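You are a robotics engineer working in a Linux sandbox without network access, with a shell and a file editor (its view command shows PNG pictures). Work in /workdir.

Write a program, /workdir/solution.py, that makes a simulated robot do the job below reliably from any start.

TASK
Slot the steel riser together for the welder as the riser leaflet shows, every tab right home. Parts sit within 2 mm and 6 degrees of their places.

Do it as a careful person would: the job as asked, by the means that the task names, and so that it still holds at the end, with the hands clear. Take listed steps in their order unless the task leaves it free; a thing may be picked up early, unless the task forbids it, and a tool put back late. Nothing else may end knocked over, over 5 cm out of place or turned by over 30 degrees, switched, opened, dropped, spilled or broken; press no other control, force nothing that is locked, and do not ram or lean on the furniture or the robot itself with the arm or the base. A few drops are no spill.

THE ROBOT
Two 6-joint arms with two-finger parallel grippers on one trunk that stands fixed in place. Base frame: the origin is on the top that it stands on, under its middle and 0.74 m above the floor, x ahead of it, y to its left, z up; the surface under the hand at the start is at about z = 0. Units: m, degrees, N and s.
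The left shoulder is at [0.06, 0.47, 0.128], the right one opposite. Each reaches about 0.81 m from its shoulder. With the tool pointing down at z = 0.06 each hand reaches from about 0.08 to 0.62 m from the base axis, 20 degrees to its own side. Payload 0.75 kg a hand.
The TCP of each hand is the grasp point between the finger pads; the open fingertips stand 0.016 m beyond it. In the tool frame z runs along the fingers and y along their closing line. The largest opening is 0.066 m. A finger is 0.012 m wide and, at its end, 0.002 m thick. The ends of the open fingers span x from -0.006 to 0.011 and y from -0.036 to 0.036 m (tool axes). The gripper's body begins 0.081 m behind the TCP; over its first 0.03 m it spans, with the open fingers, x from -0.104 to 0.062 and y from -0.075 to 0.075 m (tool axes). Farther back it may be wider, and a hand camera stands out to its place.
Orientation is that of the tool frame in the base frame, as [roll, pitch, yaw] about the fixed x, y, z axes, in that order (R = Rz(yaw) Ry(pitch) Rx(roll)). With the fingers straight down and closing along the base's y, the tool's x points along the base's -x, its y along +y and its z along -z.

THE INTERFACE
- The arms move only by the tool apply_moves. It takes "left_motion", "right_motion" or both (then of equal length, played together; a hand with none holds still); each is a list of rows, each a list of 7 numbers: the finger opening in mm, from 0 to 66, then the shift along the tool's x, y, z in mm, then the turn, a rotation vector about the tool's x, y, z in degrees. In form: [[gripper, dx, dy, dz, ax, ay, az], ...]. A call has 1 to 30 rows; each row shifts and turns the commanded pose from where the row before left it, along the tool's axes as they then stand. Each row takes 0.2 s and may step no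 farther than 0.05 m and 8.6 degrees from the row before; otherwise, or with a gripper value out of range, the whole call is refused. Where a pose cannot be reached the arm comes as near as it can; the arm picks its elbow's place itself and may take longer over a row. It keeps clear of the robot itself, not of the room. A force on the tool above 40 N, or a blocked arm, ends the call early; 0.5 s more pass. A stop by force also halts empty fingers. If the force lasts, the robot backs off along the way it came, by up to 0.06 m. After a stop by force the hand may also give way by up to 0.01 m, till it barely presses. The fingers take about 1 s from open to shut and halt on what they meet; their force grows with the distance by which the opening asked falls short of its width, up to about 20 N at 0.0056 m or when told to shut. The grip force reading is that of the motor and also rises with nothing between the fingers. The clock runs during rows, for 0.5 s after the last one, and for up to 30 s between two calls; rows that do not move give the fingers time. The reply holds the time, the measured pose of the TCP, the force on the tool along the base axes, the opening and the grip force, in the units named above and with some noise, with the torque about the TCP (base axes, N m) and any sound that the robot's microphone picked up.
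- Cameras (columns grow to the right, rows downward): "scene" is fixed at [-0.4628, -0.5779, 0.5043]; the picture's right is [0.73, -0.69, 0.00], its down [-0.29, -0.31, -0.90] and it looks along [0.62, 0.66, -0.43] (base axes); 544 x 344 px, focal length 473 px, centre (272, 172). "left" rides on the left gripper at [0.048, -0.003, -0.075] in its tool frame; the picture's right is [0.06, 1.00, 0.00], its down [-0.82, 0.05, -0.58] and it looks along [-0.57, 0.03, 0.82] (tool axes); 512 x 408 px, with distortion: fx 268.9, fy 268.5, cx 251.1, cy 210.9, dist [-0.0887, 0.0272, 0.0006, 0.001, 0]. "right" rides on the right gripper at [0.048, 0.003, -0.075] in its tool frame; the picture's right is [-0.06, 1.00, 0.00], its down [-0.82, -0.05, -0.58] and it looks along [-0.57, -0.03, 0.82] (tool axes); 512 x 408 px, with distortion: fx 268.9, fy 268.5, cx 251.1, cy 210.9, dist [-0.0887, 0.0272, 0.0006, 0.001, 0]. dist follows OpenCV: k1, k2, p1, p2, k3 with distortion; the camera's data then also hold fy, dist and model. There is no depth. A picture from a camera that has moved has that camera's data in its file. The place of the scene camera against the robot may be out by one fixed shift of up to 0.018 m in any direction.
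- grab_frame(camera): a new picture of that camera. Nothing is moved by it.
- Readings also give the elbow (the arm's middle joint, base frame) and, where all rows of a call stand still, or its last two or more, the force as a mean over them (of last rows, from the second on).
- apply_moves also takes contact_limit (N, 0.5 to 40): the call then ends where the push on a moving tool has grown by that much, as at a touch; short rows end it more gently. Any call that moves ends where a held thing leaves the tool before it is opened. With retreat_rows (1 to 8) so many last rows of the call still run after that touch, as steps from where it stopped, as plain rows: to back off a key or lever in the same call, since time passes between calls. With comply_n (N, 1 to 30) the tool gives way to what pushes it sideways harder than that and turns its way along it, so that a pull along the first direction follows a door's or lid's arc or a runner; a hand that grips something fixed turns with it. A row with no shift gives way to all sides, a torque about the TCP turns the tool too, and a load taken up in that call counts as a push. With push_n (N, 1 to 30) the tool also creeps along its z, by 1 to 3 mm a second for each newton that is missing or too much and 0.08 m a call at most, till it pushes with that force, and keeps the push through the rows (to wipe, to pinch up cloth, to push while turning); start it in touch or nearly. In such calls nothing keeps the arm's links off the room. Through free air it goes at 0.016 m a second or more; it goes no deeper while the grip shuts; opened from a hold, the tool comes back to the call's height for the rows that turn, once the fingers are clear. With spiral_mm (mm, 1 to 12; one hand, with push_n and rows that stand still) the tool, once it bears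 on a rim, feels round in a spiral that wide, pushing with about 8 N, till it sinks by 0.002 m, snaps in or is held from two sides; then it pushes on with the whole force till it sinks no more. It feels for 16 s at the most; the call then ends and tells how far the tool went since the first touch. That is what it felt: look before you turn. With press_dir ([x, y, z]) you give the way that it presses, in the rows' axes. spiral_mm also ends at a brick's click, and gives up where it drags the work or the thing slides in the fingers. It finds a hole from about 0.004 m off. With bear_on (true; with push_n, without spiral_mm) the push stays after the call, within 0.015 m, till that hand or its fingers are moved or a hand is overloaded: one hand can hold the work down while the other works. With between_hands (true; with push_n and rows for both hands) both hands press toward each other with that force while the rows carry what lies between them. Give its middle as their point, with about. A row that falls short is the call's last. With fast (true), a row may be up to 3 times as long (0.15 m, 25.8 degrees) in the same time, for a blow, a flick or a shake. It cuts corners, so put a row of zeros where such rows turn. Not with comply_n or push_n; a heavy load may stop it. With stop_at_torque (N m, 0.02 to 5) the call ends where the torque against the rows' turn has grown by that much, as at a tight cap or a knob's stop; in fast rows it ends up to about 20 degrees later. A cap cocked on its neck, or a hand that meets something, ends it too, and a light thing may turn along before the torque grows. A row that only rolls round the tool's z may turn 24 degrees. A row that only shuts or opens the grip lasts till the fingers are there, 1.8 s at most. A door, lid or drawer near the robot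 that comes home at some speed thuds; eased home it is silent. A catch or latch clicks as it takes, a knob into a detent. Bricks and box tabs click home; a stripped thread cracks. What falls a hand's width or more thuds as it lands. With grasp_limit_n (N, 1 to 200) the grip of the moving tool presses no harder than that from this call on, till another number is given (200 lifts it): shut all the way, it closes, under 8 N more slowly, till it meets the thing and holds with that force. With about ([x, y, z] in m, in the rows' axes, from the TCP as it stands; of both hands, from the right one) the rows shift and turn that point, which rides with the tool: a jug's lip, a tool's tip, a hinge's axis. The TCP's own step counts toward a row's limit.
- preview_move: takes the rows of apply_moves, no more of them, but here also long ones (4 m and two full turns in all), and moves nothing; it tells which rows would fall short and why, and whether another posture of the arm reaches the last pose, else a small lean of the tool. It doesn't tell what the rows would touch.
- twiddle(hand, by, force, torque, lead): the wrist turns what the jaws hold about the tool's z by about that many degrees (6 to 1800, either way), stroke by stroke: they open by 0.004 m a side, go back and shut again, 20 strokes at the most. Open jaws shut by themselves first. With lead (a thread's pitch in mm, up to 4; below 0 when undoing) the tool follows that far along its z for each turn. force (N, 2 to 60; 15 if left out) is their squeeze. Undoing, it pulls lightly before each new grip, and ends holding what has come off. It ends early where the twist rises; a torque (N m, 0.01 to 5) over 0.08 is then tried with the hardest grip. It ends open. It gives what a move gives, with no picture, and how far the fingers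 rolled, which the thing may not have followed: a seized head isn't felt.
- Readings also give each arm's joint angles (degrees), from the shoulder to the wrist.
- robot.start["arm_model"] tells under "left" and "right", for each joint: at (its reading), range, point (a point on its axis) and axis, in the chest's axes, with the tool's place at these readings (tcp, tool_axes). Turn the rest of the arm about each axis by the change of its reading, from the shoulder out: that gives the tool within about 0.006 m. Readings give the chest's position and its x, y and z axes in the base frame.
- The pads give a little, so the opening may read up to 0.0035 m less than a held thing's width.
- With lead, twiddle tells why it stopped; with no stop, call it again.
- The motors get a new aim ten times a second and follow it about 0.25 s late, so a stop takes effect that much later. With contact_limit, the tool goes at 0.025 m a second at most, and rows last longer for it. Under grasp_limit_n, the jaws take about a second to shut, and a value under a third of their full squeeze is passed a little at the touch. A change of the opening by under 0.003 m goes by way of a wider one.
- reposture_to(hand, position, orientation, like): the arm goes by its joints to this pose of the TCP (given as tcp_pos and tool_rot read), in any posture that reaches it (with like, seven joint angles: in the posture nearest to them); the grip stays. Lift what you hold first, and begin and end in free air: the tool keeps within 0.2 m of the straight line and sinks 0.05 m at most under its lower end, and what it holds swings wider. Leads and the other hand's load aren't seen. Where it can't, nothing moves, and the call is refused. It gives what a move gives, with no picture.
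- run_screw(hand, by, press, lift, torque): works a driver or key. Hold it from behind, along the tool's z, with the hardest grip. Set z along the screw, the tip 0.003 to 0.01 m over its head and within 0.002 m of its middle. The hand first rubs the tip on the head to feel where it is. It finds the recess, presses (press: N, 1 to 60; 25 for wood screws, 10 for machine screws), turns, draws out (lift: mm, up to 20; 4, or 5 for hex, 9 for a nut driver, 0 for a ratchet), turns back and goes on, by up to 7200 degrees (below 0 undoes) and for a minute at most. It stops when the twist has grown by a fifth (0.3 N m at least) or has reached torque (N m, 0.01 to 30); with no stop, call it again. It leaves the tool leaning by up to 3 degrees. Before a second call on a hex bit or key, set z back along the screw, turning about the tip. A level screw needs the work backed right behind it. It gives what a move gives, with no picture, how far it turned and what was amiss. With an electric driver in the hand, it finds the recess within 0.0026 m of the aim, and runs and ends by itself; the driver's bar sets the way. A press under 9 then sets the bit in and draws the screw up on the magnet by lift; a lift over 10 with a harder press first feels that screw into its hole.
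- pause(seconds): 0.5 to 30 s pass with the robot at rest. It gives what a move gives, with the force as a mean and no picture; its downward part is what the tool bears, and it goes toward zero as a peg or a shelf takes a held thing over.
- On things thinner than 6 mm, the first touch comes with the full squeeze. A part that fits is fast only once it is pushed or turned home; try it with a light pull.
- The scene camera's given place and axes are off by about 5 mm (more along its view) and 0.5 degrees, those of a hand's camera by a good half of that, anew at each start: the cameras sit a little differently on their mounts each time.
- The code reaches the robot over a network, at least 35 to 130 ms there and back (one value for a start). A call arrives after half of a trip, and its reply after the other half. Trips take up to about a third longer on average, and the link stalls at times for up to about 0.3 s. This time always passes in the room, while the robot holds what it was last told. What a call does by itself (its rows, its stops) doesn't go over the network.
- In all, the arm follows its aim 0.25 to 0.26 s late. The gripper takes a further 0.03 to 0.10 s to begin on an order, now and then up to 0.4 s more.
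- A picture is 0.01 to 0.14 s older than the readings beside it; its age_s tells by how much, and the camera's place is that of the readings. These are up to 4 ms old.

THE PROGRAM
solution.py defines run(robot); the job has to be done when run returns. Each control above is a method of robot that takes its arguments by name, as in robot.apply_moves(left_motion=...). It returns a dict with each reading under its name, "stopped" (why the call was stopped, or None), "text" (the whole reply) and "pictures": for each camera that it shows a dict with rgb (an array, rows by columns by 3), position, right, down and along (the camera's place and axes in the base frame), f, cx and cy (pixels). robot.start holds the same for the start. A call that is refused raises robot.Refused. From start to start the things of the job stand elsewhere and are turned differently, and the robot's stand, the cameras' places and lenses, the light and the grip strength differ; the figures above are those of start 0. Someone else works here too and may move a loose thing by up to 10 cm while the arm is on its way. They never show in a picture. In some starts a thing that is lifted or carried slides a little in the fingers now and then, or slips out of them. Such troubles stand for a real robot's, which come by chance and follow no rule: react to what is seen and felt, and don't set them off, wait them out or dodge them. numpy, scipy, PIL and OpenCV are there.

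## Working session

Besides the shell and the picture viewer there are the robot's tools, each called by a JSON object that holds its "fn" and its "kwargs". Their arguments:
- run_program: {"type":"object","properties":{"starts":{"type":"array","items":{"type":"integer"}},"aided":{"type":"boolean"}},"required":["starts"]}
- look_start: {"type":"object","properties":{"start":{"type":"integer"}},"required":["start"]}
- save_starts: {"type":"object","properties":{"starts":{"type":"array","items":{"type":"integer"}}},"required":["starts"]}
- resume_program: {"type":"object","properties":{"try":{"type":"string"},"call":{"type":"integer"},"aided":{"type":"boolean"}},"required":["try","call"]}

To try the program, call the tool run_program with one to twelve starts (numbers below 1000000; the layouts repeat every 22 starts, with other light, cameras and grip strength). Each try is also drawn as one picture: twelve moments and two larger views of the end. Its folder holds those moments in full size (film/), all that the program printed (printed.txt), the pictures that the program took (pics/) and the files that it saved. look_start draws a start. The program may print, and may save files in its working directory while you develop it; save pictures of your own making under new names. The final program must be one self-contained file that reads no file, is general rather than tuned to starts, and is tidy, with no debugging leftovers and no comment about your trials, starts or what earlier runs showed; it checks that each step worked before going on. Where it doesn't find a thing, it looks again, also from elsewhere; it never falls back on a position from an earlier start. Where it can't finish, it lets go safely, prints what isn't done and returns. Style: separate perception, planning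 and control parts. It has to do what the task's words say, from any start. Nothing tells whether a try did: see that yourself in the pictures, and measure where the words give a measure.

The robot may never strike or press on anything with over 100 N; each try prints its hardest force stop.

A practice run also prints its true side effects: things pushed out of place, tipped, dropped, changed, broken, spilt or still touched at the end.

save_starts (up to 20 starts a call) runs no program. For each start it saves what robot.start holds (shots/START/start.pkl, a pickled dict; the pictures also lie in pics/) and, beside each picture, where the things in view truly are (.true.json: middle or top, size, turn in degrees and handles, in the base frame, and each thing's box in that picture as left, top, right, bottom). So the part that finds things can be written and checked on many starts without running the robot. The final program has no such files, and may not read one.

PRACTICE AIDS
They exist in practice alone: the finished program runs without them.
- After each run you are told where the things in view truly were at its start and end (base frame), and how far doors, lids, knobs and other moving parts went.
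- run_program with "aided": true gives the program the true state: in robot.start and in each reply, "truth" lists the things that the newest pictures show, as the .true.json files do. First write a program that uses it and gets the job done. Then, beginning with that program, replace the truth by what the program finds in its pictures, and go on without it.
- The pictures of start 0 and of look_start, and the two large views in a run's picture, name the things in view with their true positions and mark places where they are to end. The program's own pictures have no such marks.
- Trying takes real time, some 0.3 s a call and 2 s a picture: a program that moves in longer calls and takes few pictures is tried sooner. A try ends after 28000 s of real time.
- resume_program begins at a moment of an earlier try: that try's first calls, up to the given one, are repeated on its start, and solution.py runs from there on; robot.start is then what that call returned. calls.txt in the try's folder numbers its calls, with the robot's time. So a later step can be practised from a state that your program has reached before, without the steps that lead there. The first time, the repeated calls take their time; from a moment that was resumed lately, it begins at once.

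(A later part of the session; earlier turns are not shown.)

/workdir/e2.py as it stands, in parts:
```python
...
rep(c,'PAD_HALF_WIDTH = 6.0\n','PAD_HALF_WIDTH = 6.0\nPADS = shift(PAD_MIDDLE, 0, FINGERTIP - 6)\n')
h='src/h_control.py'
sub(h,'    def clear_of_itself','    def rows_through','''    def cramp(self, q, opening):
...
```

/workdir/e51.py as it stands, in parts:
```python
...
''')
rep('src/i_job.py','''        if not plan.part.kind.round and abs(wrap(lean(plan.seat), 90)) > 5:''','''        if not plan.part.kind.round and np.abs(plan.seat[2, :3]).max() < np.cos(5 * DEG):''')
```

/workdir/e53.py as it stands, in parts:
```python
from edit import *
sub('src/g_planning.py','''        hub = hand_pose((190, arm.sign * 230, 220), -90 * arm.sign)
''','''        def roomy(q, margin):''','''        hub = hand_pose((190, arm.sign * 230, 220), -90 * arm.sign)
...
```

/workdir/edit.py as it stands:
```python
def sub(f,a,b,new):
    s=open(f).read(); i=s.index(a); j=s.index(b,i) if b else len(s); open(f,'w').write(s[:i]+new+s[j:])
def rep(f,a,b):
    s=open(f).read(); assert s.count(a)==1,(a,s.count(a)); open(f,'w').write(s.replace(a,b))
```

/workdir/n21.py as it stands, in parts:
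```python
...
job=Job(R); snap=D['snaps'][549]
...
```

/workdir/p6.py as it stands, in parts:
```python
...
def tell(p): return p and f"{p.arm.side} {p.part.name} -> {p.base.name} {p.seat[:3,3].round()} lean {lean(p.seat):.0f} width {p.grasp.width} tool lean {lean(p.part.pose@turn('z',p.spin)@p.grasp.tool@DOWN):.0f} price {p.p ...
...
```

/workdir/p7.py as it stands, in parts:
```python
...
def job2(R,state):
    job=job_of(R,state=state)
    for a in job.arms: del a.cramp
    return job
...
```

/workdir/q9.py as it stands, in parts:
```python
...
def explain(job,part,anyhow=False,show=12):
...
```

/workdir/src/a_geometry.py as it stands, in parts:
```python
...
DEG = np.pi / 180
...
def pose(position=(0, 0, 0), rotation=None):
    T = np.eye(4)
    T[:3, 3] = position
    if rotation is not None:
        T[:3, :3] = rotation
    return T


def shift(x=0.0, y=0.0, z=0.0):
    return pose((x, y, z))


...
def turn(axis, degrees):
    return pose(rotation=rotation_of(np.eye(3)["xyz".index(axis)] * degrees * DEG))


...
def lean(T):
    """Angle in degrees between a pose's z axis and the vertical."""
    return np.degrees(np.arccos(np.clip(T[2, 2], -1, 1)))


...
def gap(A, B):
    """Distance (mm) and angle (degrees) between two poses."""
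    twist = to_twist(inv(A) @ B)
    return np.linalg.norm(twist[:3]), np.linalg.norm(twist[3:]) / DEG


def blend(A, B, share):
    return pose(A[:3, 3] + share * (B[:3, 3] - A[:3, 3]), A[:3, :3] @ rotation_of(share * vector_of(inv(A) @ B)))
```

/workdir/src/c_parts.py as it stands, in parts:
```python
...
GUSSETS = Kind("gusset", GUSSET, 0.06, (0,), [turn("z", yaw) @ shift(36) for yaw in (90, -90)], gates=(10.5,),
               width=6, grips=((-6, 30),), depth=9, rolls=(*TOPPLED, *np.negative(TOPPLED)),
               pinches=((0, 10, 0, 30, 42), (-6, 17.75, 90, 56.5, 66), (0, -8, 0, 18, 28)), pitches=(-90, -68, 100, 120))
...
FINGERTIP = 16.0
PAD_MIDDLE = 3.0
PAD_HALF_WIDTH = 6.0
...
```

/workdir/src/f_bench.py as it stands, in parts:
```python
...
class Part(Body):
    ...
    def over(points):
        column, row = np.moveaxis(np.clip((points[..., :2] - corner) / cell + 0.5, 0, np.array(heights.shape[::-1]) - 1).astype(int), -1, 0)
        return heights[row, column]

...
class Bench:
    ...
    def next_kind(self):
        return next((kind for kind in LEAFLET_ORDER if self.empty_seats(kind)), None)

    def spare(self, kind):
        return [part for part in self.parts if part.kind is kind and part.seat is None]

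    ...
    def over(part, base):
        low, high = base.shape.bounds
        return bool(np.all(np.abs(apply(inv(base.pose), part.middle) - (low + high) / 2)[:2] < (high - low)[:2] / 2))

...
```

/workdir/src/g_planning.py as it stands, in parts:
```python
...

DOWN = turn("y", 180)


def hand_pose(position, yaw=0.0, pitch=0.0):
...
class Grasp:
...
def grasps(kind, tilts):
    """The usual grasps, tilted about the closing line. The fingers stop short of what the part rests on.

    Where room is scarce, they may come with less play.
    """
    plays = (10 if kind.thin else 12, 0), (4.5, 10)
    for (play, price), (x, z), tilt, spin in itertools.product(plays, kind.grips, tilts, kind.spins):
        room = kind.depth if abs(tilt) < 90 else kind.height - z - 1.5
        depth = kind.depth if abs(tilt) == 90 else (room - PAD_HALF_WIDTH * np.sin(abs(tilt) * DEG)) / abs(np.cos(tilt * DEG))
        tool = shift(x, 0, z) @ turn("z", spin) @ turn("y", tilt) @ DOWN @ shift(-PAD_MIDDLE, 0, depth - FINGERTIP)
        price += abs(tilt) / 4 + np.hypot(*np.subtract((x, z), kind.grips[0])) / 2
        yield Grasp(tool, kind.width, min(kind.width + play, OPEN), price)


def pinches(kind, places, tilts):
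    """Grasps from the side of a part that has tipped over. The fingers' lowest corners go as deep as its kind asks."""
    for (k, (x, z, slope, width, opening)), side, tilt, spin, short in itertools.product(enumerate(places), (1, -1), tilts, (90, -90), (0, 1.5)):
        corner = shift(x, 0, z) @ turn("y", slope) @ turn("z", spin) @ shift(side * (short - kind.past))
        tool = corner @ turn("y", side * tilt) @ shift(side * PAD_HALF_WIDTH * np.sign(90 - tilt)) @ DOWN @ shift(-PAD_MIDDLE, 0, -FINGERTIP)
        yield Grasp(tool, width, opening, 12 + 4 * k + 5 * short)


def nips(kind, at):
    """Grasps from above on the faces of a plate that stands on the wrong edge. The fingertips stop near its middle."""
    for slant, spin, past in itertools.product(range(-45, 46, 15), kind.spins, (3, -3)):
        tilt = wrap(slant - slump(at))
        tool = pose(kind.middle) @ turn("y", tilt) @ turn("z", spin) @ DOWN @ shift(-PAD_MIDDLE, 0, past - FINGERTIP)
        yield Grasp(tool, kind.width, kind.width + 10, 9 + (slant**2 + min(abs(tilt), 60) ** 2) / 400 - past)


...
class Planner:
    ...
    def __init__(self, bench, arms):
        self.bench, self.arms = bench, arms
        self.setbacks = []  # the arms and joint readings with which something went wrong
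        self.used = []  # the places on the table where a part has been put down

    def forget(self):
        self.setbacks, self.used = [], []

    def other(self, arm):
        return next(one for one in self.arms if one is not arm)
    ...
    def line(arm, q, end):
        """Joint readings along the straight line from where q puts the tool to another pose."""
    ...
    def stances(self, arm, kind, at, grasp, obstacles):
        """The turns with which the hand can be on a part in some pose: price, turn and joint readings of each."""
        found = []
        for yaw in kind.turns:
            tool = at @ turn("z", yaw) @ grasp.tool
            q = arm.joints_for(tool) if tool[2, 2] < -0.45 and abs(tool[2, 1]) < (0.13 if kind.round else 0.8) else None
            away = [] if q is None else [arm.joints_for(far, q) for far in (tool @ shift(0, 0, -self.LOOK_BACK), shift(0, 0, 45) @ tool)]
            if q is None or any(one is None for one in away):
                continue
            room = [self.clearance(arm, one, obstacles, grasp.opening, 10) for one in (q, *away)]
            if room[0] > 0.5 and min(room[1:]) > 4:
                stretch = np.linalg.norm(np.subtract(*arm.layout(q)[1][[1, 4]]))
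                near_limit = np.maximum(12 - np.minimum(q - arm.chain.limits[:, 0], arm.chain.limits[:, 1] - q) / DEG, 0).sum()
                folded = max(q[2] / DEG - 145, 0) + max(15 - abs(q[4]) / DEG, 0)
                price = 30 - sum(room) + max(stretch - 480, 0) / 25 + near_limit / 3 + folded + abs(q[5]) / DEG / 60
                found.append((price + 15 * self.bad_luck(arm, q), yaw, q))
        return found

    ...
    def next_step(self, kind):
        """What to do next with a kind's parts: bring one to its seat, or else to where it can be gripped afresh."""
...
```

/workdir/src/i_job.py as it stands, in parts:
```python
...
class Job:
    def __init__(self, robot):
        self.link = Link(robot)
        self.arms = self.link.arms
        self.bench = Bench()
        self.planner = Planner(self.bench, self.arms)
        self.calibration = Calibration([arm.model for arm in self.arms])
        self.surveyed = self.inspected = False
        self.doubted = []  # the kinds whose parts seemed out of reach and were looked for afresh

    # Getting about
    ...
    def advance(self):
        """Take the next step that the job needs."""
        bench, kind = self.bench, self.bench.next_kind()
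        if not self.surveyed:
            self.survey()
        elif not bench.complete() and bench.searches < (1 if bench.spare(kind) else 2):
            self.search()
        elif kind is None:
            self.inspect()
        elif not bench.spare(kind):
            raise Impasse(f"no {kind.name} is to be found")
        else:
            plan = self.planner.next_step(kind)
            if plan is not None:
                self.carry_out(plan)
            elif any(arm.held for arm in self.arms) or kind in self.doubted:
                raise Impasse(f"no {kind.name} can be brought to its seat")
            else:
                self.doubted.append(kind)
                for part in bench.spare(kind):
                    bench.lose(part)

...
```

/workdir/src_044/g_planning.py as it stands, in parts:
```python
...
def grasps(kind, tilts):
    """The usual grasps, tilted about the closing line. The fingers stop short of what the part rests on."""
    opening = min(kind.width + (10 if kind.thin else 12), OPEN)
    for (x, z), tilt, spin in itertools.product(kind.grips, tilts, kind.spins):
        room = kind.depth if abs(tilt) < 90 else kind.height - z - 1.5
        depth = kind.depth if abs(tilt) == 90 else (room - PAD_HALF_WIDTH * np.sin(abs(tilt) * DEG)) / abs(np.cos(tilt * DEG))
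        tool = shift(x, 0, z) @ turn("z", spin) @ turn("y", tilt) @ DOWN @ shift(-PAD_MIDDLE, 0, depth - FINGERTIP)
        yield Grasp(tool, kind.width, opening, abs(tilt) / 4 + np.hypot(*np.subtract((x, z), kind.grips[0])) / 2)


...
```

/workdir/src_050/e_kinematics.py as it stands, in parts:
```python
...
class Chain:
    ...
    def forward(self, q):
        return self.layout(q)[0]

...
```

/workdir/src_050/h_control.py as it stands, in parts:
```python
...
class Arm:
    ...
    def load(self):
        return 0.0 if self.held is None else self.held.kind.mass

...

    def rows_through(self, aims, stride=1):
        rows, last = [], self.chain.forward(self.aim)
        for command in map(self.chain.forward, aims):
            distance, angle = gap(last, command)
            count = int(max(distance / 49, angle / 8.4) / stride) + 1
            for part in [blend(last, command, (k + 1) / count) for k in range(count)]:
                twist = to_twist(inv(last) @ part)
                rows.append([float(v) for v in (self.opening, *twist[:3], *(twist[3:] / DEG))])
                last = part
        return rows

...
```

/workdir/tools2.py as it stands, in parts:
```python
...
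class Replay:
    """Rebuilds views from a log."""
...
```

```bash
cd /workdir; for s in 175 177 178 179 180; do echo "== $s"; grep "DROP\|TROUBLE\|END" runs/054_start$s/ex.txt | cut -c1-130; done; for s in 176 181 182; do echo "== $s"; grep "DROP\|TROUBLE\|END\|STOCK\|PICK\|HOME\|TRUTH\|SETDOWN" runs/054_start$s/ex.txt | tail -n +6 | cut -c1-200; done
```

```text
== 175
TROUBLE [176s #118] the left arm was stopped: stopped in row 3 (left hand): the held thing left the tool; the commanded pose is no
DROP [415s #320] cheek plate 0 16 [113.2 297.8  51.2]
TROUBLE [418s #322] a part has left the fingers
DROP [676s #559] cross web 1 1 [146.1 213.3  49.9]
TROUBLE [679s #561] a part has left the fingers
END [877s #722] real 1420
== 177
DROP [329s #298] cheek plate 1 1 [121.9 306.8  49.7]
TROUBLE [332s #300] a part has left the fingers
DROP [471s #400] cheek plate 1 1 [137.8 349.   50.1]
TROUBLE [473s #402] a part has left the fingers
DROP [604s #496] cross web 1 1 [102.6 264.2  49.7]
TROUBLE [606s #498] a part has left the fingers
DROP [817s #688] top plate 1 1 [ 191.1 -154.5   49.8]
TROUBLE [820s #690] a part has left the fingers
END [938s #759] real 1479
== 178
DROP [290s #270] gusset 4 32 [ 131.9 -115.   122.5]
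TROUBLE [292s #272] a part has left the fingers
END [803s #715] real 1442
== 179
DROP [219s #174] gusset 1 1 [ 121.2 -166.    49.4]
TROUBLE [221s #176] a part has left the fingers
DROP [475s #377] cheek plate 0 19 [189.6 341.2  49.5]
TROUBLE [477s #379] a part has left the fingers
END [805s #668] real 1328
== 180
DROP [549s #481] cross web 1 1 [168.7 202.1  50.7]
TROUBLE [551s #483] a part has left the fingers
END [744s #633] real 1218
== 176
PICK [128s #78] short bush right [ -13.  -125.3   10.5] seat sole plate [-74.   0.   0.] lean 0 width 26 price 9
HOME [207s #135] short bush [0.2 0.5 0.1]
PICK [207s #135] short bush right [ -20.7 -207.1   13.9] seat sole plate [74.  0.  0.] lean 42 width 26 price 26
HOME [271s #189] short bush [0.4 0.3 0.3]
PICK [271s #189] gusset right [ 132.6 -158.8   16.5] seat sole plate [  0. -36.   0.] lean 0 width 6 price 5
DROP [291s #208] gusset 1 1 [ 133.2 -159.6   50.6]
TROUBLE [293s #210] a part has left the fingers
TRUTH [('tabbed gusset', [132.0, -159.0, 34.0], 0, 2.0)]
STOCK 2 [321s #228] 4 views [ 133.5 -158.4   69.8] found [('gusset', [133.0, -159.0, 17.0], 0, False)] missing [] cpu 34
PICK [321s #228] gusset right [ 132.8 -158.7   16.7] seat sole plate [  0. -36.   0.] lean 0 width 6 price 5
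HOME [400s #280] gusset [0.5 0.6 0.5]
PICK [400s #280] gusset right [ 131.6 -113.2   16.5] seat sole plate [ 0. 36.  0.] lean 1 width 6 price 8
DROP [421s #299] gusset 1 1 [ 130.9 -114.7   48.7]
TROUBLE [423s #301] a part has left the fingers
TRUTH [('tabbed gusset', [102.0, -114.0, 26.0], 62, 0.0)]
STOCK 3 [450s #319] 4 views [ 131.2 -113.9   69.8] found [('gusset', [118.0, -114.0, 20.0], 62, False)] missing [] cpu 41
PICK [450s #319] gusset right [ 118.1 -114.3   19.6] seat bush rack [-16.   2.  16.] lean 30 width 6 price 15
HOME [528s #373] gusset [0.9 0.3 0.5]
PICK [528s #373] gusset right [ 131.8 -158.3   16.7] seat sole plate [ 0. 36.  0.] lean 0 width 6 price 8
HOME [592s #425] gusset [0.3 0.4 0.7]
PICK [594s #428] cheek plate left [117.7 293.7  16.7] seat sole plate [ 0. 17.  0.] lean 0 width 6 price 11
HOME [664s #487] cheek plate [0.6 0.3 0.5]
PICK [664s #488] cheek plate left [101.2 336.6  16.7] seat sole plate [  0. -17.   0.] lean 1 width 6 price 17
TROUBLE [682s #506] the right arm was stopped: stopped in row 2 (left hand): the held thing left the tool; the commanded pose is now the measured one
TRUTH [('cheek plate', [106.0, 337.0, 45.0], 0, 20.0)]
STOCK 4 [715s #525] 4 views [101.1 336.2  81.2] found [(' plate', [101.0, 340.0, 16.0], 1, False)] missing [] cpu 35
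PICK [747s #527] cheek plate left [101.4 340.3  16.2] seat sole plate [  0. -17.   0.] lean 1 width 6 price 17
HOME [804s #583] cheek plate [0.4 0.3 0.2]
PICK [804s #584] cross web left [149.7 208.4  16.4] seat sole plate [-30.   0.   0.] lean 0 width 6 price 12
DROP [823s #601] cross web 1 1 [149.5 207.4  49.7]
TROUBLE [825s #603] a part has left the fingers
TRUTH [('cross web', [150.0, 207.0, 40.0], 0, 20.0)]
STOCK 5 [853s #621] 4 views [150.  205.3  78.7] found [('ss web', [147.0, 208.0, 16.0], 0, False)] missing [] cpu 31
PICK [884s #623] cross web left [133.5 251.   16.5] seat sole plate [-30.   0.   0.] lean 1 width 6 price 12
HOME [963s #712] cross web [0.1 0.3 0.3]
PICK [963s #712] cross web left [146.7 208.   16.5] seat sole plate [30.  0.  0.] lean 0 width 6 price 12
DROP [987s #735] cross web 1 10 [147.1 208.3  77.7]
TROUBLE [989s #737] a part has left the fingers
TRUTH [('cross web', [150.0, 212.0, 40.0], 6, 19.0)]
END [1017s #753] real 1497
== 181
PICK [213s #159] gusset right [ 132.1 -160.    16.6] seat sole plate [  0. -36.   0.] lean 0 width 6 price 5
DROP [233s #179] gusset 5 15 [ 138.3 -122.7  127.2]
TROUBLE [235s #181] a part has left the fingers
TRUTH [('tabbed gusset', [102.0, -113.0, 27.0], 62, 0.0), ('tabbed gusset', [143.0, -83.0, 6.0], 93, 77.0)]
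STOCK 1 [275s #203] 7 views [151.  -54.1 156.3] found [('gusset', [161.0, -88.0, 8.0], 94, False)] missing [] cpu 56
PICK [275s #203] gusset right [ 132.5 -114.4   16.8] seat sole plate [  0. -36.   0.] lean 1 width 6 price 5
TROUBLE [319s #219] the gusset is not where it was
TRUTH [('tabbed gusset', [102.0, -113.0, 27.0], 62, 0.0)]
STOCK 2 [341s #233] 4 views [ 133.  -113.2   34.6] found [('gusset', [118.0, -114.0, 19.0], 62, False)] missing [] cpu 45
PICK [341s #233] gusset right [ 118.  -114.    19.2] seat sole plate [  0. -36.   0.] lean 30 width 6 price 20
HOME [432s #287] gusset [0.1 0.3 0.2]
TRUTH [('tabbed gusset', [143.0, -83.0, 6.0], 93, 77.0)]
STOCK 3 [477s #304] 7 views [143.5 -83.8   6.5] found [('gusset', [161.0, -87.0, 8.0], 93, False)] missing [] cpu 83
END [512s #306] real 1082
== 182
TROUBLE [166s #117] a part has left the fingers
TRUTH [('short bush', [-35.0, -249.0, 11.0], 0, 129.0)]
STOCK 1 [191s #135] 4 views [ -26.9 -247.2   47.5] found [('t bush', [-26.0, -247.0, 11.0], 0, False)] missing [] cpu 4
PICK [198s #137] short bush right [ -26.1 -246.7   10.8] seat sole plate [74.  0.  0.] lean 0 width 26 price 12
TROUBLE [207s #144] the short bush is not where it was
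TRUTH [('short bush', [-15.0, -308.0, 11.0], 0, 129.0)]
STOCK 2 [227s #158] 4 views [ -26.7 -246.9   12.2] found [('t bush', [-7.0, -306.0, 11.0], 1, False)] missing [] cpu 3
PICK [232s #162] short bush right [  -6.5 -306.4   10.8] seat sole plate [74.  0.  0.] lean 20 width 26 price 18
HOME [292s #215] short bush [0.4 0.5 0.7]
PICK [292s #215] gusset right [ 112.9 -192.4   16.4] seat sole plate [  0. -36.   0.] lean 0 width 6 price 3
DROP [321s #236] gusset 9 15 [158.2 -48.8 126.4]
TROUBLE [323s #238] a part has left the fingers
TRUTH [('tabbed gusset', [148.0, -47.0, 41.0], 0, 1.0)]
STOCK 3 [365s #261] 8 views [175.6   1.7 137.9] found [('gusset', [158.0, -47.0, 22.0], 0, False)] missing [] cpu 98
PICK [365s #261] gusset right [157.7 -46.5  22.4] seat sole plate [  0. -36.   0.] lean 0 width 6 price 3
HOME [442s #315] gusset [0.6 0.4 0.5]
PICK [442s #315] gusset right [ 110.3 -146.4   16.5] seat sole plate [ 0. 36.  0.] lean 1 width 6 price 5
HOME [499s #370] gusset [0.5 0.2 0.3]
PICK [502s #373] cheek plate left [133.8 293.5  16.5] seat sole plate [ 0. 17.  0.] lean 0 width 6 price 11
HOME [568s #431] cheek plate [0.6 0.3 0.4]
PICK [568s #432] cheek plate left [127.9 248.7  16.5] seat sole plate [  0. -17.   0.] lean 1 width 6 price 12
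HOME [622s #489] cheek plate [0.4 0.1 0.3]
PICK [622s #489] cross web left [121.8 203.2  16.7] seat sole plate [30.  0.  0.] lean 1 width 6 price 11
HOME [696s #568] cross web [0.  0.  0.3]
PICK [696s #568] cross web left [115.6 157.1  16.4] seat sole plate [-30.   0.   0.] lean 1 width 6 price 13
HOME [772s #650] cross web [0.1 0.3 0.4]
PICK [772s #650] top plate right [ 177.2 -188.5   17.3] seat sole plate [ 0.  0. 60.] lean 2 width 56 price 5
DROP [794s #669] top plate 7 12 [166.  -75.  111.1]
TROUBLE [797s #671] a part has left the fingers
TRUTH [('slotted top plate', [173.0, -99.0, 16.0], 7, -141.0)]
STOCK 4 [837s #694] 8 views [151.4 -19.7 117.5] found [(' plate', [182.0, -97.0, 11.0], 6, False)] missing [] cpu 50
PICK [837s #694] top plate left [182.1 -97.4  10.7] seat sole plate [ 0.  0. 60.] lean 17 width 56 price 41
TROUBLE [890s #716] the left arm was stopped: stopped in row 6 (left hand): the force on the tool passed its limit at 40 N (the readings are from after the stop); the commanded pose is now the measure
TROUBLE [896s #722] the left arm was stopped: stopped in row 3 (left hand): the force on the tool passed its limit at 40 N (the readings are from after the stop); the commanded pose is now the measure
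SETDOWN [901s #744] [279.1 304.4  16.6] 15.753839153576283
TROUBLE [907s #745] the left arm was stopped: stopped in row 5 (left hand): the force on the tool passed its limit at 40 N (the readings are from after the stop); the commanded pose is now the measure
SETDOWN [912s #768] [279.  304.3  19.5] 18.44177630905632
TROUBLE [917s #769] the left arm was stopped: stopped in row 5 (left hand): the force on the tool passed its limit at 40 N (the readings are from after the stop); the commanded pose is now the measure
SETDOWN [922s #792] [278.8 304.1  22.4] 21.434549460041023
TROUBLE [926s #793] the left arm was stopped: stopped in row 5 (left hand): the force on the tool passed its limit at 40 N (the readings are from after the stop); the commanded pose is now the measure
SETDOWN [930s #815] [278.7 304.1  24.5] 23.42587008611286
TROUBLE [934s #816] the left arm was stopped: stopped in row 5 (left hand): the force on the tool passed its limit at 40 N (the readings are from after the stop); the commanded pose is now the measure
SETDOWN [939s #837] [278.6 304.   26. ] 24.67463959223341
TRUTH [('slotted top plate', [272.0, 298.0, 4.0], 0, 5.0)]
END [985s #866] real 1589
```

```bash
cd /workdir && sed -n '/STOCK 4/,$p' runs/054_start182/ex.txt | cut -c1-260 | head -60; cat > r17.py <<'E'
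from q9 import *
np.set_printoptions(legacy='1.25',precision=0,suppress=True,linewidth=200)
R=Replay('runs/054_start182')
for m in R.moves:
    if m['call'] and 700<m['call']<770 and m['side']=='left': print(m['call'],m['by'],len(m['aims']),'q0',m['q0']/DEG,'q',m['q']/DEG,'aimend',m['aims'][-1]/DEG,'tool',m['tool'][:3,3],round(lean(m['tool']@DOWN)),'f',np.array(m['f']),round(m['w'],1))
E
python3 r17.py
```

```text
STOCK 4 [837s #694] 8 views [151.4 -19.7 117.5] found [(' plate', [182.0, -97.0, 11.0], 6, False)] missing [] cpu 50
PICK [837s #694] top plate left [182.1 -97.4  10.7] seat sole plate [ 0.  0. 60.] lean 17 width 56 price 41
  look 68 [873s #697] 0.69 0.69 h2 cam 0.3 moved (-0.4 -0.9 -0.1 | -0.5 -0.2 -0.0) cpu 0.2
    creep 1.6,1.1,1.2/0.5 0.5,0.0,3.2/0.3 -0.7,-0.4,0.5/0.3
  look 69 [875s #701] 0.67 0.67 h2 cam 0.4 moved (-0.2 0.1 0.2 | 0.0 0.3 0.1) cpu 0.2
    creep 0.5,0.4,1.1/0.5 0.3,0.2,0.1/0.5 0.4,1.1,-0.2/0.6 -0.1,0.9,0.3/0.7 1.2,-1.2,1.2/0.5 1.0,-0.4,1.0/0.5 -0.3,0.9,-0.6/0.5 -0.4,-0.3,1.8/0.7 -0.1,-0.6,-1.1/0.3
  take [885s #711] width 55.7 (0.2 0.0 -1.1 | 0.0 -0.2 0.0)
    creep 0.2,1.6,-3.5/0.4 0.6,0.3,-3.5/0.5 -0.4,-0.1,-2.7/0.8
PLACE [888s #715]
STOP [888s #716] apply_moves stopped in row 6 (left hand): the force on the tool passed its limit at 40 N (the readings are from after the stop); the commanded pose is now the measured one ["left joints allow a turn about the tool's z of: [110.0, -230.0]", 'st
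TROUBLE [890s #716] the left arm was stopped: stopped in row 6 (left hand): the force on the tool passed its limit at 40 N (the readings are from after the stop); the commanded pose is now the measured one
    creep 1.3,-1.4,1.7/0.7 1.5,-0.7,3.1/0.6 1.6,0.1,4.8/0.4
PLACE [895s #721]
STOP [895s #722] apply_moves stopped in row 3 (left hand): the force on the tool passed its limit at 40 N (the readings are from after the stop); the commanded pose is now the measured one ["left joints allow a turn about the tool's z of: [120.0, -220.0]", 'st
TROUBLE [896s #722] the left arm was stopped: stopped in row 3 (left hand): the force on the tool passed its limit at 40 N (the readings are from after the stop); the commanded pose is now the measured one
    creep 4.9,3.0,-15.6/3.2 2.6,5.6,-12.2/3.7 0.2,2.3,-4.5/1.0
SETDOWN [901s #744] [279.1 304.4  16.6] 15.753839153576283
STOP [901s #745] apply_moves stopped in row 5 (left hand): the force on the tool passed its limit at 40 N (the readings are from after the stop); the commanded pose is now the measured one ["left joints allow a turn about the tool's z of: [120.0, -220.0]", 'st
TROUBLE [907s #745] the left arm was stopped: stopped in row 5 (left hand): the force on the tool passed its limit at 40 N (the readings are from after the stop); the commanded pose is now the measured one
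    creep 0.4,-1.2,-3.0/0.1 -1.0,-0.1,-0.6/0.4 1.2,0.1,-2.1/0.4
SETDOWN [912s #768] [279.  304.3  19.5] 18.44177630905632
STOP [912s #769] apply_moves stopped in row 5 (left hand): the force on the tool passed its limit at 40 N (the readings are from after the stop); the commanded pose is now the measured one ["left joints allow a turn about the tool's z of: [120.0, -220.0]", 'st
TROUBLE [917s #769] the left arm was stopped: stopped in row 5 (left hand): the force on the tool passed its limit at 40 N (the readings are from after the stop); the commanded pose is now the measured one
    creep -0.1,-2.4,-2.0/0.2 -0.8,-2.7,6.9/1.4 -1.7,0.6,-0.2/0.2
SETDOWN [922s #792] [278.8 304.1  22.4] 21.434549460041023
STOP [922s #793] apply_moves stopped in row 5 (left hand): the force on the tool passed its limit at 40 N (the readings are from after the stop); the commanded pose is now the measured one ["left joints allow a turn about the tool's z of: [120.0, -220.0]", 'st
TROUBLE [926s #793] the left arm was stopped: stopped in row 5 (left hand): the force on the tool passed its limit at 40 N (the readings are from after the stop); the commanded pose is now the measured one
    creep 0.6,-1.6,1.5/0.6 -0.0,0.6,-2.1/0.3 0.7,-2.3,-1.7/0.4
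SETDOWN [930s #815] [278.7 304.1  24.5] 23.42587008611286
STOP [930s #816] apply_moves stopped in row 5 (left hand): the force on the tool passed its limit at 40 N (the readings are from after the stop); the commanded pose is now the measured one ["left joints allow a turn about the tool's z of: [120.0, -220.0]", 'st
TROUBLE [934s #816] the left arm was stopped: stopped in row 5 (left hand): the force on the tool passed its limit at 40 N (the readings are from after the stop); the commanded pose is now the measured one
    creep 1.3,-2.9,7.1/1.1 -0.6,-0.1,0.0/0.2 -0.9,0.2,-0.9/0.3
SETDOWN [939s #837] [278.6 304.   26. ] 24.67463959223341
    creep 0.4,-0.4,0.8/0.4 -0.6,0.2,0.3/0.5 -0.4,-0.7,2.7/0.5
    sink False -0.4,-0.9,8.4f1 0.4,-0.5,6.3f0 -0.2,0.4,4.1f-0 -1.1,-0.5,1.1f-1 0.1,-0.6,-0.9f-1
    sink False -0.2,-0.0,5.0f1 0.3,-0.4,3.4f0 0.2,0.2,1.2f1 -0.6,-1.7,0.3f-1
    creep 4.4,-1.5,5.4/1.7 1.5,0.1,0.1/0.6 0.3,-0.5,-0.2/0.7
TRUTH [('slotted top plate', [272.0, 298.0, 4.0], 0, 5.0)]
END [985s #866] real 1589
702 nudge 1 q0 [ 69.  50.  46.  22.  86. -72.] q [ 69.  50.  46.  22.  85. -72.] aimend [ 69.  50.  46.  22.  85. -72.] tool [197. -88.  48.] 17 f [ 0. -2.  3.] 61.0
703 nudge 1 q0 [ 69.  50.  46.  22.  85. -72.] q [ 69.  50.  47.  22.  84. -72.] aimend [ 69.  50.  47.  22.  84. -72.] tool [195. -89.  42.] 17 f [ 1. -2.  3.] 61.0
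704 nudge 1 q0 [ 69.  50.  47.  22.  84. -72.] q [ 70.  50.  47.  22.  84. -72.] aimend [ 70.  50.  47.  22.  83. -73.] tool [194. -88.  36.] 17 f [-2.  7.  3.] 61.0
705 nudge 1 q0 [ 70.  50.  47.  22.  84. -72.] q [ 70.  51.  47.  22.  83. -72.] aimend [ 70.  51.  47.  22.  83. -72.] tool [193. -89.  31.] 17 f [-2.  6.  3.] 61.0
706 nudge 1 q0 [ 70.  51.  47.  22.  83. -72.] q [ 70.  51.  48.  21.  82. -72.] aimend [ 70.  48.  48.  21.  82. -72.] tool [194. -91.  32.] 16 f [  8. -23.  -2.] 61.0
707 nudge 1 q0 [ 70.  51.  48.  21.  82. -72.] q [ 70.  50.  48.  21.  82. -72.] aimend [ 70.  48.  49.  21.  82. -72.] tool [193. -90.  32.] 16 f [ 10. -23.  -1.] 61.0
708 nudge 1 q0 [ 70.  50.  48.  21.  82. -72.] q [ 70.  50.  49.  21.  81. -72.] aimend [ 70.  48.  49.  21.  81. -72.] tool [192. -89.  30.] 16 f [  8. -22.  -2.] 61.0
709 nudge 1 q0 [ 70.  50.  49.  21.  81. -72.] q [ 70.  50.  49.  21.  82. -73.] aimend [ 70.  50.  48.  21.  82. -72.] tool [192. -90.  33.] 17 f [-5. 16.  0.] 61.0
710 nudge 1 q0 [ 70.  50.  49.  21.  82. -73.] q [ 70.  51.  48.  21.  82. -72.] aimend [ 70.  50.  47.  21.  82. -72.] tool [192. -91.  30.] 17 f [-7. 17. -1.] 61.0
711 set_fingers 2 q0 [ 70.  51.  48.  21.  82. -72.] q [ 70.  51.  48.  21.  82. -72.] aimend [ 70.  50.  47.  21.  82. -72.] tool [192. -91.  30.] 17 f [-7. 16. -1.] 55.7
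712 nudge 1 q0 [ 70.  51.  48.  21.  82. -72.] q [ 70.  51.  47.  21.  83. -72.] aimend [ 70.  48.  47.  21.  83. -72.] tool [193. -89.  32.] 17 f [-1.  2. -9.] 55.7
713 nudge 1 q0 [ 70.  51.  47.  21.  83. -72.] q [ 70.  51.  46.  21.  84. -71.] aimend [ 70.  50.  45.  21.  84. -71.] tool [193. -91.  37.] 16 f [-5. 15. -3.] 55.7
714 nudge 1 q0 [ 70.  51.  46.  21.  84. -71.] q [ 70.  51.  45.  21.  85. -71.] aimend [ 70.  48.  44.  21.  85. -71.] tool [192. -91.  43.] 16 f [  0.  -1. -10.] 55.7
715 follow 2 q0 [ 70.  51.  45.  21.  85. -71.] q [ 70.  50.  39.  21.  92. -69.] aimend [ 70.  48.  38.  21.  92. -69.] tool [192. -91.  86.] 17 f [  1.  -4. -10.] 55.7
716 follow 12 q0 [ 70.  50.  39.  21.  92. -69.] q [ 71.  50.  38.  20.  94. -62.] aimend [ 77.   7. 100.  10.  53. -15.] tool [187. -86.  90.] 15 f [-6. 17. -6.] 55.7
718 nudge 1 q0 [ 71.  50.  38.  20.  94. -62.] q [ 70.  50.  37.  20.  95. -62.] aimend [ 71.  49.  36.  20.  95. -62.] tool [190. -87.  97.] 16 f [-4. 12. -8.] 55.7
719 nudge 1 q0 [ 70.  50.  37.  20.  95. -62.] q [ 70.  50.  36.  20.  96. -62.] aimend [ 71.  50.  35.  20.  96. -62.] tool [190. -87. 104.] 16 f [-4. 11. -6.] 55.7
720 nudge 1 q0 [ 70.  50.  36.  20.  96. -62.] q [ 70.  50.  33.  20.  98. -62.] aimend [ 71.  50.  34.  19.  98. -61.] tool [190. -86. 111.] 15 f [-7. 22. -8.] 55.7
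721 follow 1 q0 [ 70.  50.  33.  20.  98. -62.] q [ 70.  50.  33.  20.  98. -62.] aimend [ 71.  51.  33.  20.  98. -61.] tool [190. -86. 111.] 15 f [-8. 23. -8.] 55.7
722 follow 7 q0 [ 70.  50.  33.  20.  98. -62.] q [ 71.  48.  42.  18.  92. -56.] aimend [ 78.   7. 101.  10.  52. -15.] tool [187. -80.  80.] 14 f [ 2. -4.  0.] 55.7
724 nudge 1 q0 [ 71.  48.  47.  17.  89. -53.] q [ 71.  48.  49.  16.  87. -51.] aimend [ 71.  47.  46.  17.  89. -53.] tool [193. -72.  45.] 12 f [  9. -25.  -2.] 55.7
725 nudge 1 q0 [ 71.  48.  49.  16.  87. -51.] q [ 71.  48.  48.  16.  89. -50.] aimend [ 71.  47.  43.  17.  92. -53.] tool [191. -69.  53.] 12 f [  1.  -2. -10.] 55.7
726 nudge 1 q0 [ 71.  48.  48.  16.  89. -50.] q [ 71.  48.  46.  17.  90. -52.] aimend [ 71.  47.  40.  18.  94. -55.] tool [189. -72.  66.] 13 f [ 1. -2. -9.] 55.7
727 follow 2 q0 [ 71.  48.  46.  17.  90. -52.] q [ 71.  48.  38.  17.  98. -51.] aimend [ 71.  49.  35.  18. 100. -52.] tool [187. -72. 102.] 13 f [-7. 22. -8.] 55.7
745 follow 32 q0 [ 71.  48.  38.  17.  98. -51.] q [ 71.  47.  40.  16. 101. -50.] aimend [ 32. -17. 140.  12.  47.  24.] tool [190. -58. 110.] 12 f [-8. 21. -8.] 55.7
747 nudge 1 q0 [ 71.  47.  40.  16. 101. -50.] q [ 71.  47.  38.  16. 102. -50.] aimend [ 71.  47.  38.  16. 102. -50.] tool [190. -59. 113.] 12 f [-8. 21. -9.] 55.7
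748 nudge 1 q0 [ 71.  47.  38.  16. 102. -50.] q [ 71.  47.  37.  16. 103. -49.] aimend [ 71.  45.  37.  16. 103. -49.] tool [188. -58. 121.] 13 f [ 2. -5. -9.] 55.7
749 nudge 1 q0 [ 71.  47.  37.  16. 103. -49.] q [ 71.  47.  36.  16. 104. -49.] aimend [ 71.  48.  35.  16. 104. -49.] tool [191. -58. 124.] 13 f [-6. 18. -7.] 55.7
750 follow 1 q0 [ 71.  47.  36.  16. 104. -49.] q [ 71.  47.  36.  16. 104. -49.] aimend [ 71.  48.  35.  16. 104. -49.] tool [191. -58. 124.] 13 f [-6. 16. -6.] 55.7
769 follow 31 q0 [ 71.  47.  36.  16. 104. -49.] q [ 70.  46.  42.  16. 103. -49.] aimend [ 30. -16. 140.  15.  49.  22.] tool [196. -43. 109.] 14 f [-4. 14. -8.] 55.7
```

View /workdir/runs/054_start182/film.png

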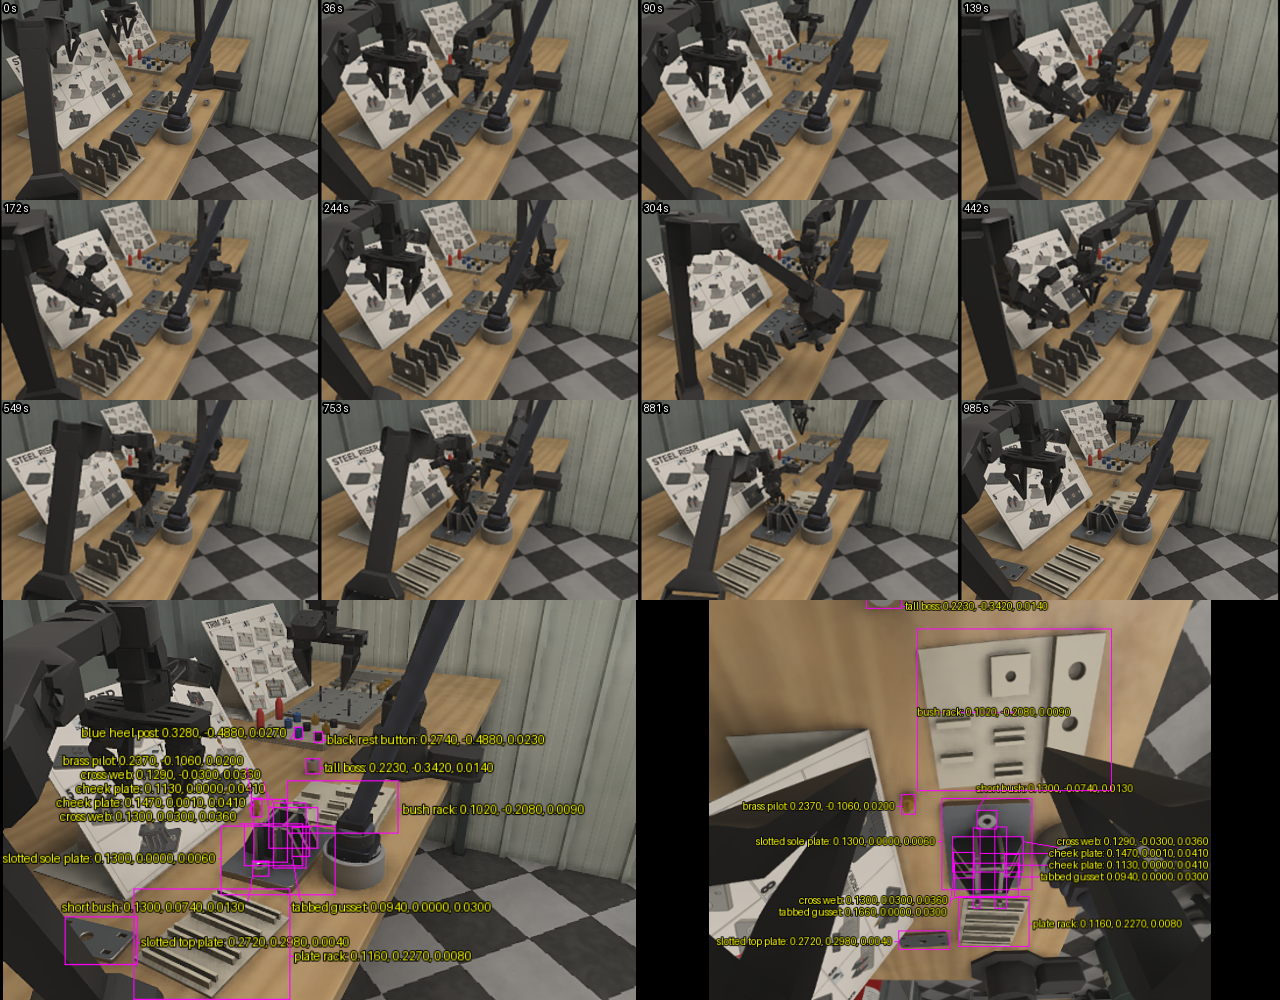

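```bash
cd /workdir && cat > r18.py <<'E'
import pickle,glob,numpy as np
DEG=np.pi/180
rows=[]
for f in sorted(glob.glob('runs/048_*/log.pkl'))+sorted(glob.glob('runs/049_*/log.pkl'))+sorted(glob.glob('runs/054_*/log.pkl')):
    D=pickle.load(open(f,'rb'))
    for m in D['moves']:
        A=np.vstack([m['a0'],m['aims']])/DEG
        if m['by']=='follow' and len(A)>3:
            k=A[:,2].argmin(); step=np.abs(np.diff(A[:,2]))[max(k-3,0):k+3].max()
            rows.append((m['load'],A[:,2].min(),step,np.abs(m['q']/DEG-A[-1]).max()>8,f[5:17],m['call']))
for lo,hi in ((0,0.001),(0.01,0.15),(0.2,0.3),(0.35,0.5)):
    R=sorted([r for r in rows if lo<=r[0]<=hi],key=lambda r:r[1])
    print(lo,len(R),'percentiles of least elbow bend',np.percentile([r[1] for r in R],[0,1,5,25,50]).round())
    print('   ',[(round(r[1]),round(r[2],1),bool(r[3]),r[4][-3:]) for r in R[:16]])
E
python3 r18.py
```

```text
0 2678 percentiles of least elbow bend [ 29.  42.  53.  82. 102.]
    [(29, np.float64(9.5), False, '152'), (32, np.float64(7.1), False, '166'), (34, np.float64(5.6), False, '168'), (34, np.float64(9.2), False, '168'), (34, np.float64(9.4), False, '164'), (35, np.float64(9.2), False, '164'), (35, np.float64(5.3), False, '169'), (36, np.float64(9.1), False, '169'), (38, np.float64(8.7), False, '181'), (39, np.float64(10.2), False, '181'), (39, np.float64(9.8), False, '165'), (40, np.float64(9.2), False, '181'), (40, np.float64(10.9), False, '164'), (40, np.float64(8.1), False, '182'), (40, np.float64(8.4), False, '165'), (41, np.float64(8.4), False, '172')]
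0.01 180 percentiles of least elbow bend [39. 41. 45. 50. 56.]
    [(39, np.float64(6.3), False, '160'), (41, np.float64(6.7), False, '154'), (41, np.float64(6.0), False, '166'), (43, np.float64(9.4), False, '176'), (43, np.float64(9.4), False, '154'), (44, np.float64(10.4), False, '175'), (44, np.float64(9.3), False, '161'), (44, np.float64(8.8), False, '153'), (45, np.float64(9.2), False, '177'), (45, np.float64(9.2), False, '155'), (45, np.float64(9.2), False, '172'), (45, np.float64(9.2), False, '159'), (46, np.float64(9.1), False, '152'), (46, np.float64(10.3), False, '164'), (46, np.float64(6.3), False, '172'), (46, np.float64(9.3), False, '179')]
0.2 138 percentiles of least elbow bend [55. 56. 64. 75. 80.]
    [(55, np.float64(8.4), False, '166'), (56, np.float64(8.7), False, '182'), (57, np.float64(7.5), False, '160'), (60, np.float64(5.0), False, '178'), (63, np.float64(4.8), False, '166'), (64, np.float64(5.3), False, '182'), (64, np.float64(4.3), False, '166'), (64, np.float64(5.3), False, '160'), (66, np.float64(5.7), False, '182'), (66, np.float64(5.7), False, '160'), (72, np.float64(6.1), False, '180'), (72, np.float64(4.5), False, '158'), (73, np.float64(6.7), False, '151'), (73, np.float64(4.4), False, '159'), (73, np.float64(4.4), False, '173'), (73, np.float64(4.4), False, '162')]
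0.35 40 percentiles of least elbow bend [30. 31. 33. 52. 54.]
    [(30, np.float64(10.8), True, '182'), (32, np.float64(7.8), True, '182'), (33, np.float64(10.5), True, '182'), (35, np.float64(7.6), True, '182'), (38, np.float64(8.1), True, '182'), (40, np.float64(8.2), True, '182'), (40, np.float64(8.8), False, '182'), (51, np.float64(7.2), False, '161'), (52, np.float64(7.7), False, '175'), (52, np.float64(7.1), False, '154'), (52, np.float64(8.1), False, '172'), (53, np.float64(7.6), False, '153'), (53, np.float64(7.0), False, '152'), (53, np.float64(8.1), False, '155'), (53, np.float64(7.1), False, '159'), (53, np.float64(7.1), True, '172')]
```

```bash
cd /workdir && cat > r19.py <<'E'
from q9 import *
np.set_printoptions(legacy='1.25',precision=1,suppress=True)
R=Replay('runs/054_start181'); job=job2(R,R.D['stocks'][3]['after']); part=job.bench.spare(GUSSETS)[0]
print(part.pose,job.bench.racks['bush rack'].pose[:3,3],job.bench.sole.pose[:3,3])
explain(job,part,True,10)
E
python3 r19.py | cut -c1-220; python3 p3.py 054_start181,3,143,-83,6
```

```text
[[  0.2   0.   -1.  160.9]
 [  0.9  -0.2   0.2 -87.5]
 [ -0.2  -1.   -0.1   7.5]
 [  0.    0.    0.    1. ]] [ 129.6 -175.9   -0.3] [132.4  49.   12. ]
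   -0.9 left 0 56.5 54 23.5 [(-0.9, 'sole plate'), (7.8, 'gusset'), (10, 'brass pilot')] 0
   -1.0 left 0 30 14 19.5 [(-1.0, 'bush rack'), (10, 'brass pilot'), (10, 'brass pilot')] 0
   -1.1 right 0 30 14 19.5 [(-1.1, 'bush rack'), (10, 'brass pilot'), (10, 'brass pilot')] 0
   -1.3 left 0 30 14 19.5 [(-1.3, 'bush rack'), (10, 'brass pilot'), (10, 'brass pilot')] 0
   -1.3 right 0 30 14 19.5 [(-1.3, 'bush rack'), (10, 'brass pilot'), (10, 'brass pilot')] 0
   -1.4 left 0 18 14 27.5 [(-1.4, 'top plate'), (10, 'brass pilot'), (10, 'brass pilot')] 0
   -1.4 right 0 18 14 27.5 [(-1.4, 'top plate'), (10, 'brass pilot'), (10, 'brass pilot')] 0
   -2.1 left 0 18 14 20 [(-2.1, 'top plate'), (10, 'brass pilot'), (10, 'brass pilot')] 0
   -2.1 right 0 18 14 20 [(-2.1, 'top plate'), (10, 'brass pilot'), (10, 'brass pilot')] 0
   -2.3 left 0 30 34 19.5 [(-2.3, 'bush rack'), (10, 'brass pilot'), (10, 'brass pilot')] 0
```

View /workdir/v/a.png

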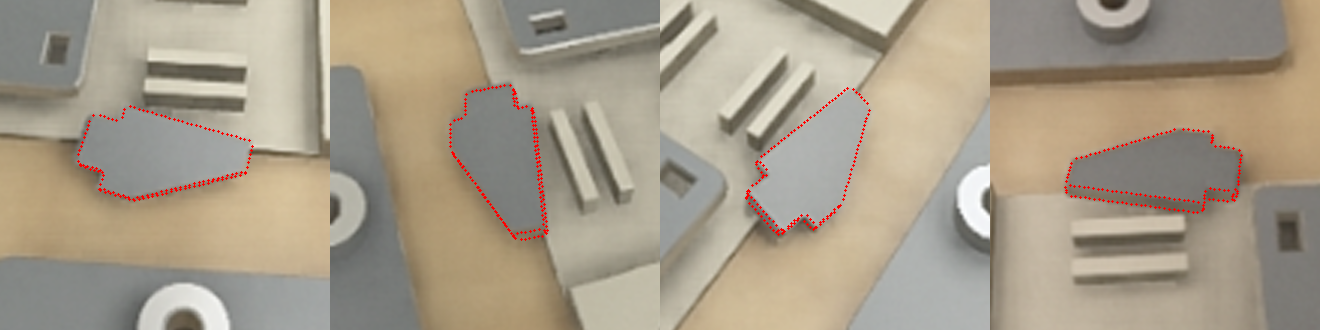

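```bash
cd /workdir && cat > e54.py <<'E'
from edit import *
sub('src/g_planning.py','def pinches(kind, places, tilts):','def nips(','''def pinches(kind, places, tilts):
    """Grasps from the side of a part that has tipped over. The fingers' lowest corners go as deep as its kind asks."""
    for (k, (x, z, slope, width, opening)), side, tilt, spin, short in itertools.product(enumerate(places), (1, -1), tilts, (90, -90), (0, 1.5)):
        corner = shift(x, 0, z) @ turn("y", slope) @ turn("z", spin) @ shift(side * (short - kind.past))
        tool = corner @ turn("y", side * tilt) @ shift(side * PAD_HALF_WIDTH * np.sign(90 - tilt)) @ DOWN @ shift(-PAD_MIDDLE, 0, -FINGERTIP)
        yield Grasp(tool, width, opening, 12 + 4 * k + 5 * short)
        if opening > width + 7:
            yield Grasp(tool, width, width + LEAST_PLAY, 22 + 4 * k + 5 * short)


''')
rep('src/g_planning.py','''DOWN = turn("y", 180)
''','''DOWN = turn("y", 180)
LEAST_PLAY = 4.5  # with which the fingers may come round a part where room is scarce
''')
rep('src/g_planning.py','''    """The usual grasps, tilted about the closing line. The fingers stop short of what the part rests on.

    Where room is scarce, they may come with less play.
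    """
    plays = (10 if kind.thin else 12, 0), (4.5, 10)''','''    """The usual grasps, tilted about the closing line. The fingers stop short of what the part rests on."""
    plays = (10 if kind.thin else 12, 0), (LEAST_PLAY, 10)''')
rep('src/g_planning.py','''has been put down

    def forget(self):
        self.setbacks, self.used = [], []
''','''has been put down
        self.brushing = False  # whether the fingers may brush what is in their way, as a last resort

    def forget(self):
        self.setbacks, self.used, self.brushing = [], [], False
''')
rep('src/g_planning.py','''if room[0] > 0.5 and min(room[1:]) > 4:''','''if room[0] > (-2 if self.brushing else 0.5) and min(room[1:]) > 4:''')
rep('src/i_job.py','''        self.doubted = []  # the kinds whose parts seemed out of reach and were looked for afresh
''','')
rep('src/i_job.py','''or kind in self.doubted:''','''or self.planner.brushing:''')
rep('src/i_job.py','''                self.doubted.append(kind)
''','''                self.planner.brushing = True
''')
rep('src/i_job.py','''        """Take the next step that the job needs."""''','''        """Take the next step that the job needs. Parts that seem out of reach are looked for afresh once."""''')
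sub('src/h_control.py','    def rows_through(self, aims, stride=1):','            for part in [blend(','''    def rows_through(self, aims, stride=1):
        """Rows from one aim to the next. They are short where a heavy load is at arm's length, which strains the joints."""
        rows, last = [], self.chain.forward(self.aim)
        for aim, command in zip(aims, map(self.chain.forward, aims)):
            distance, angle = gap(last, command)
            strained = self.load > 0.15 and aim[2] < 49 * DEG
            count = int(max(distance / (8 if strained else 49), angle / 8.4) / stride) + 1
''')
E
python3 e54.py; cat > r20.py <<'E'
from q9 import *
np.set_printoptions(legacy='1.25',precision=1,suppress=True)
for s in sys.argv[1:]:
    run,i=s.split(','); R=Replay('runs/'+run); job=job2(R,R.D['stocks'][int(i)]['after']); kind=job.bench.next_kind(); part=job.bench.spare(kind)[0]
    for job.planner.brushing in (False,True):
        t=time.process_time(); p=job.planner.next_step(kind); print(s,job.planner.brushing,tell(p),p and p.grasp.opening,round(time.process_time()-t),flush=True)
        if p: break
    if not p: explain(job,part,True,5)
E
grep -l "no top plate can be" runs/04*/printed.txt; grep STOCK runs/044_start138/ex.txt | tail -2 | cut -c1-200; python3 r20.py 054_start181,3 044_start138,-1
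```

```text
runs/044_start140/printed.txt
runs/044_start143/printed.txt
runs/044_start145/printed.txt
runs/044_start146/printed.txt
runs/044_start149/printed.txt
runs/044_start150/printed.txt
STOCK 74 [3194s #1576] 4 views [250. 340.   0.] found [] missing ['top plate'] cpu 7
STOCK 75 [3220s #1585] 4 views [ 250. -340.    0.] found [(' plate', [144.0, 4.0, 71.0], 4, False)] missing [] cpu 9
054_start181,3 False None None 9
054_start181,3 True right gusset -> table [ 248. -338.    3.] lean 90 width 30 tool lean 14 price 75 42 14
044_start138,-1 False left top plate -> sole plate [ 0.  0. 60.] lean 0 width 56 tool lean 4 price 6 66.0 0
```

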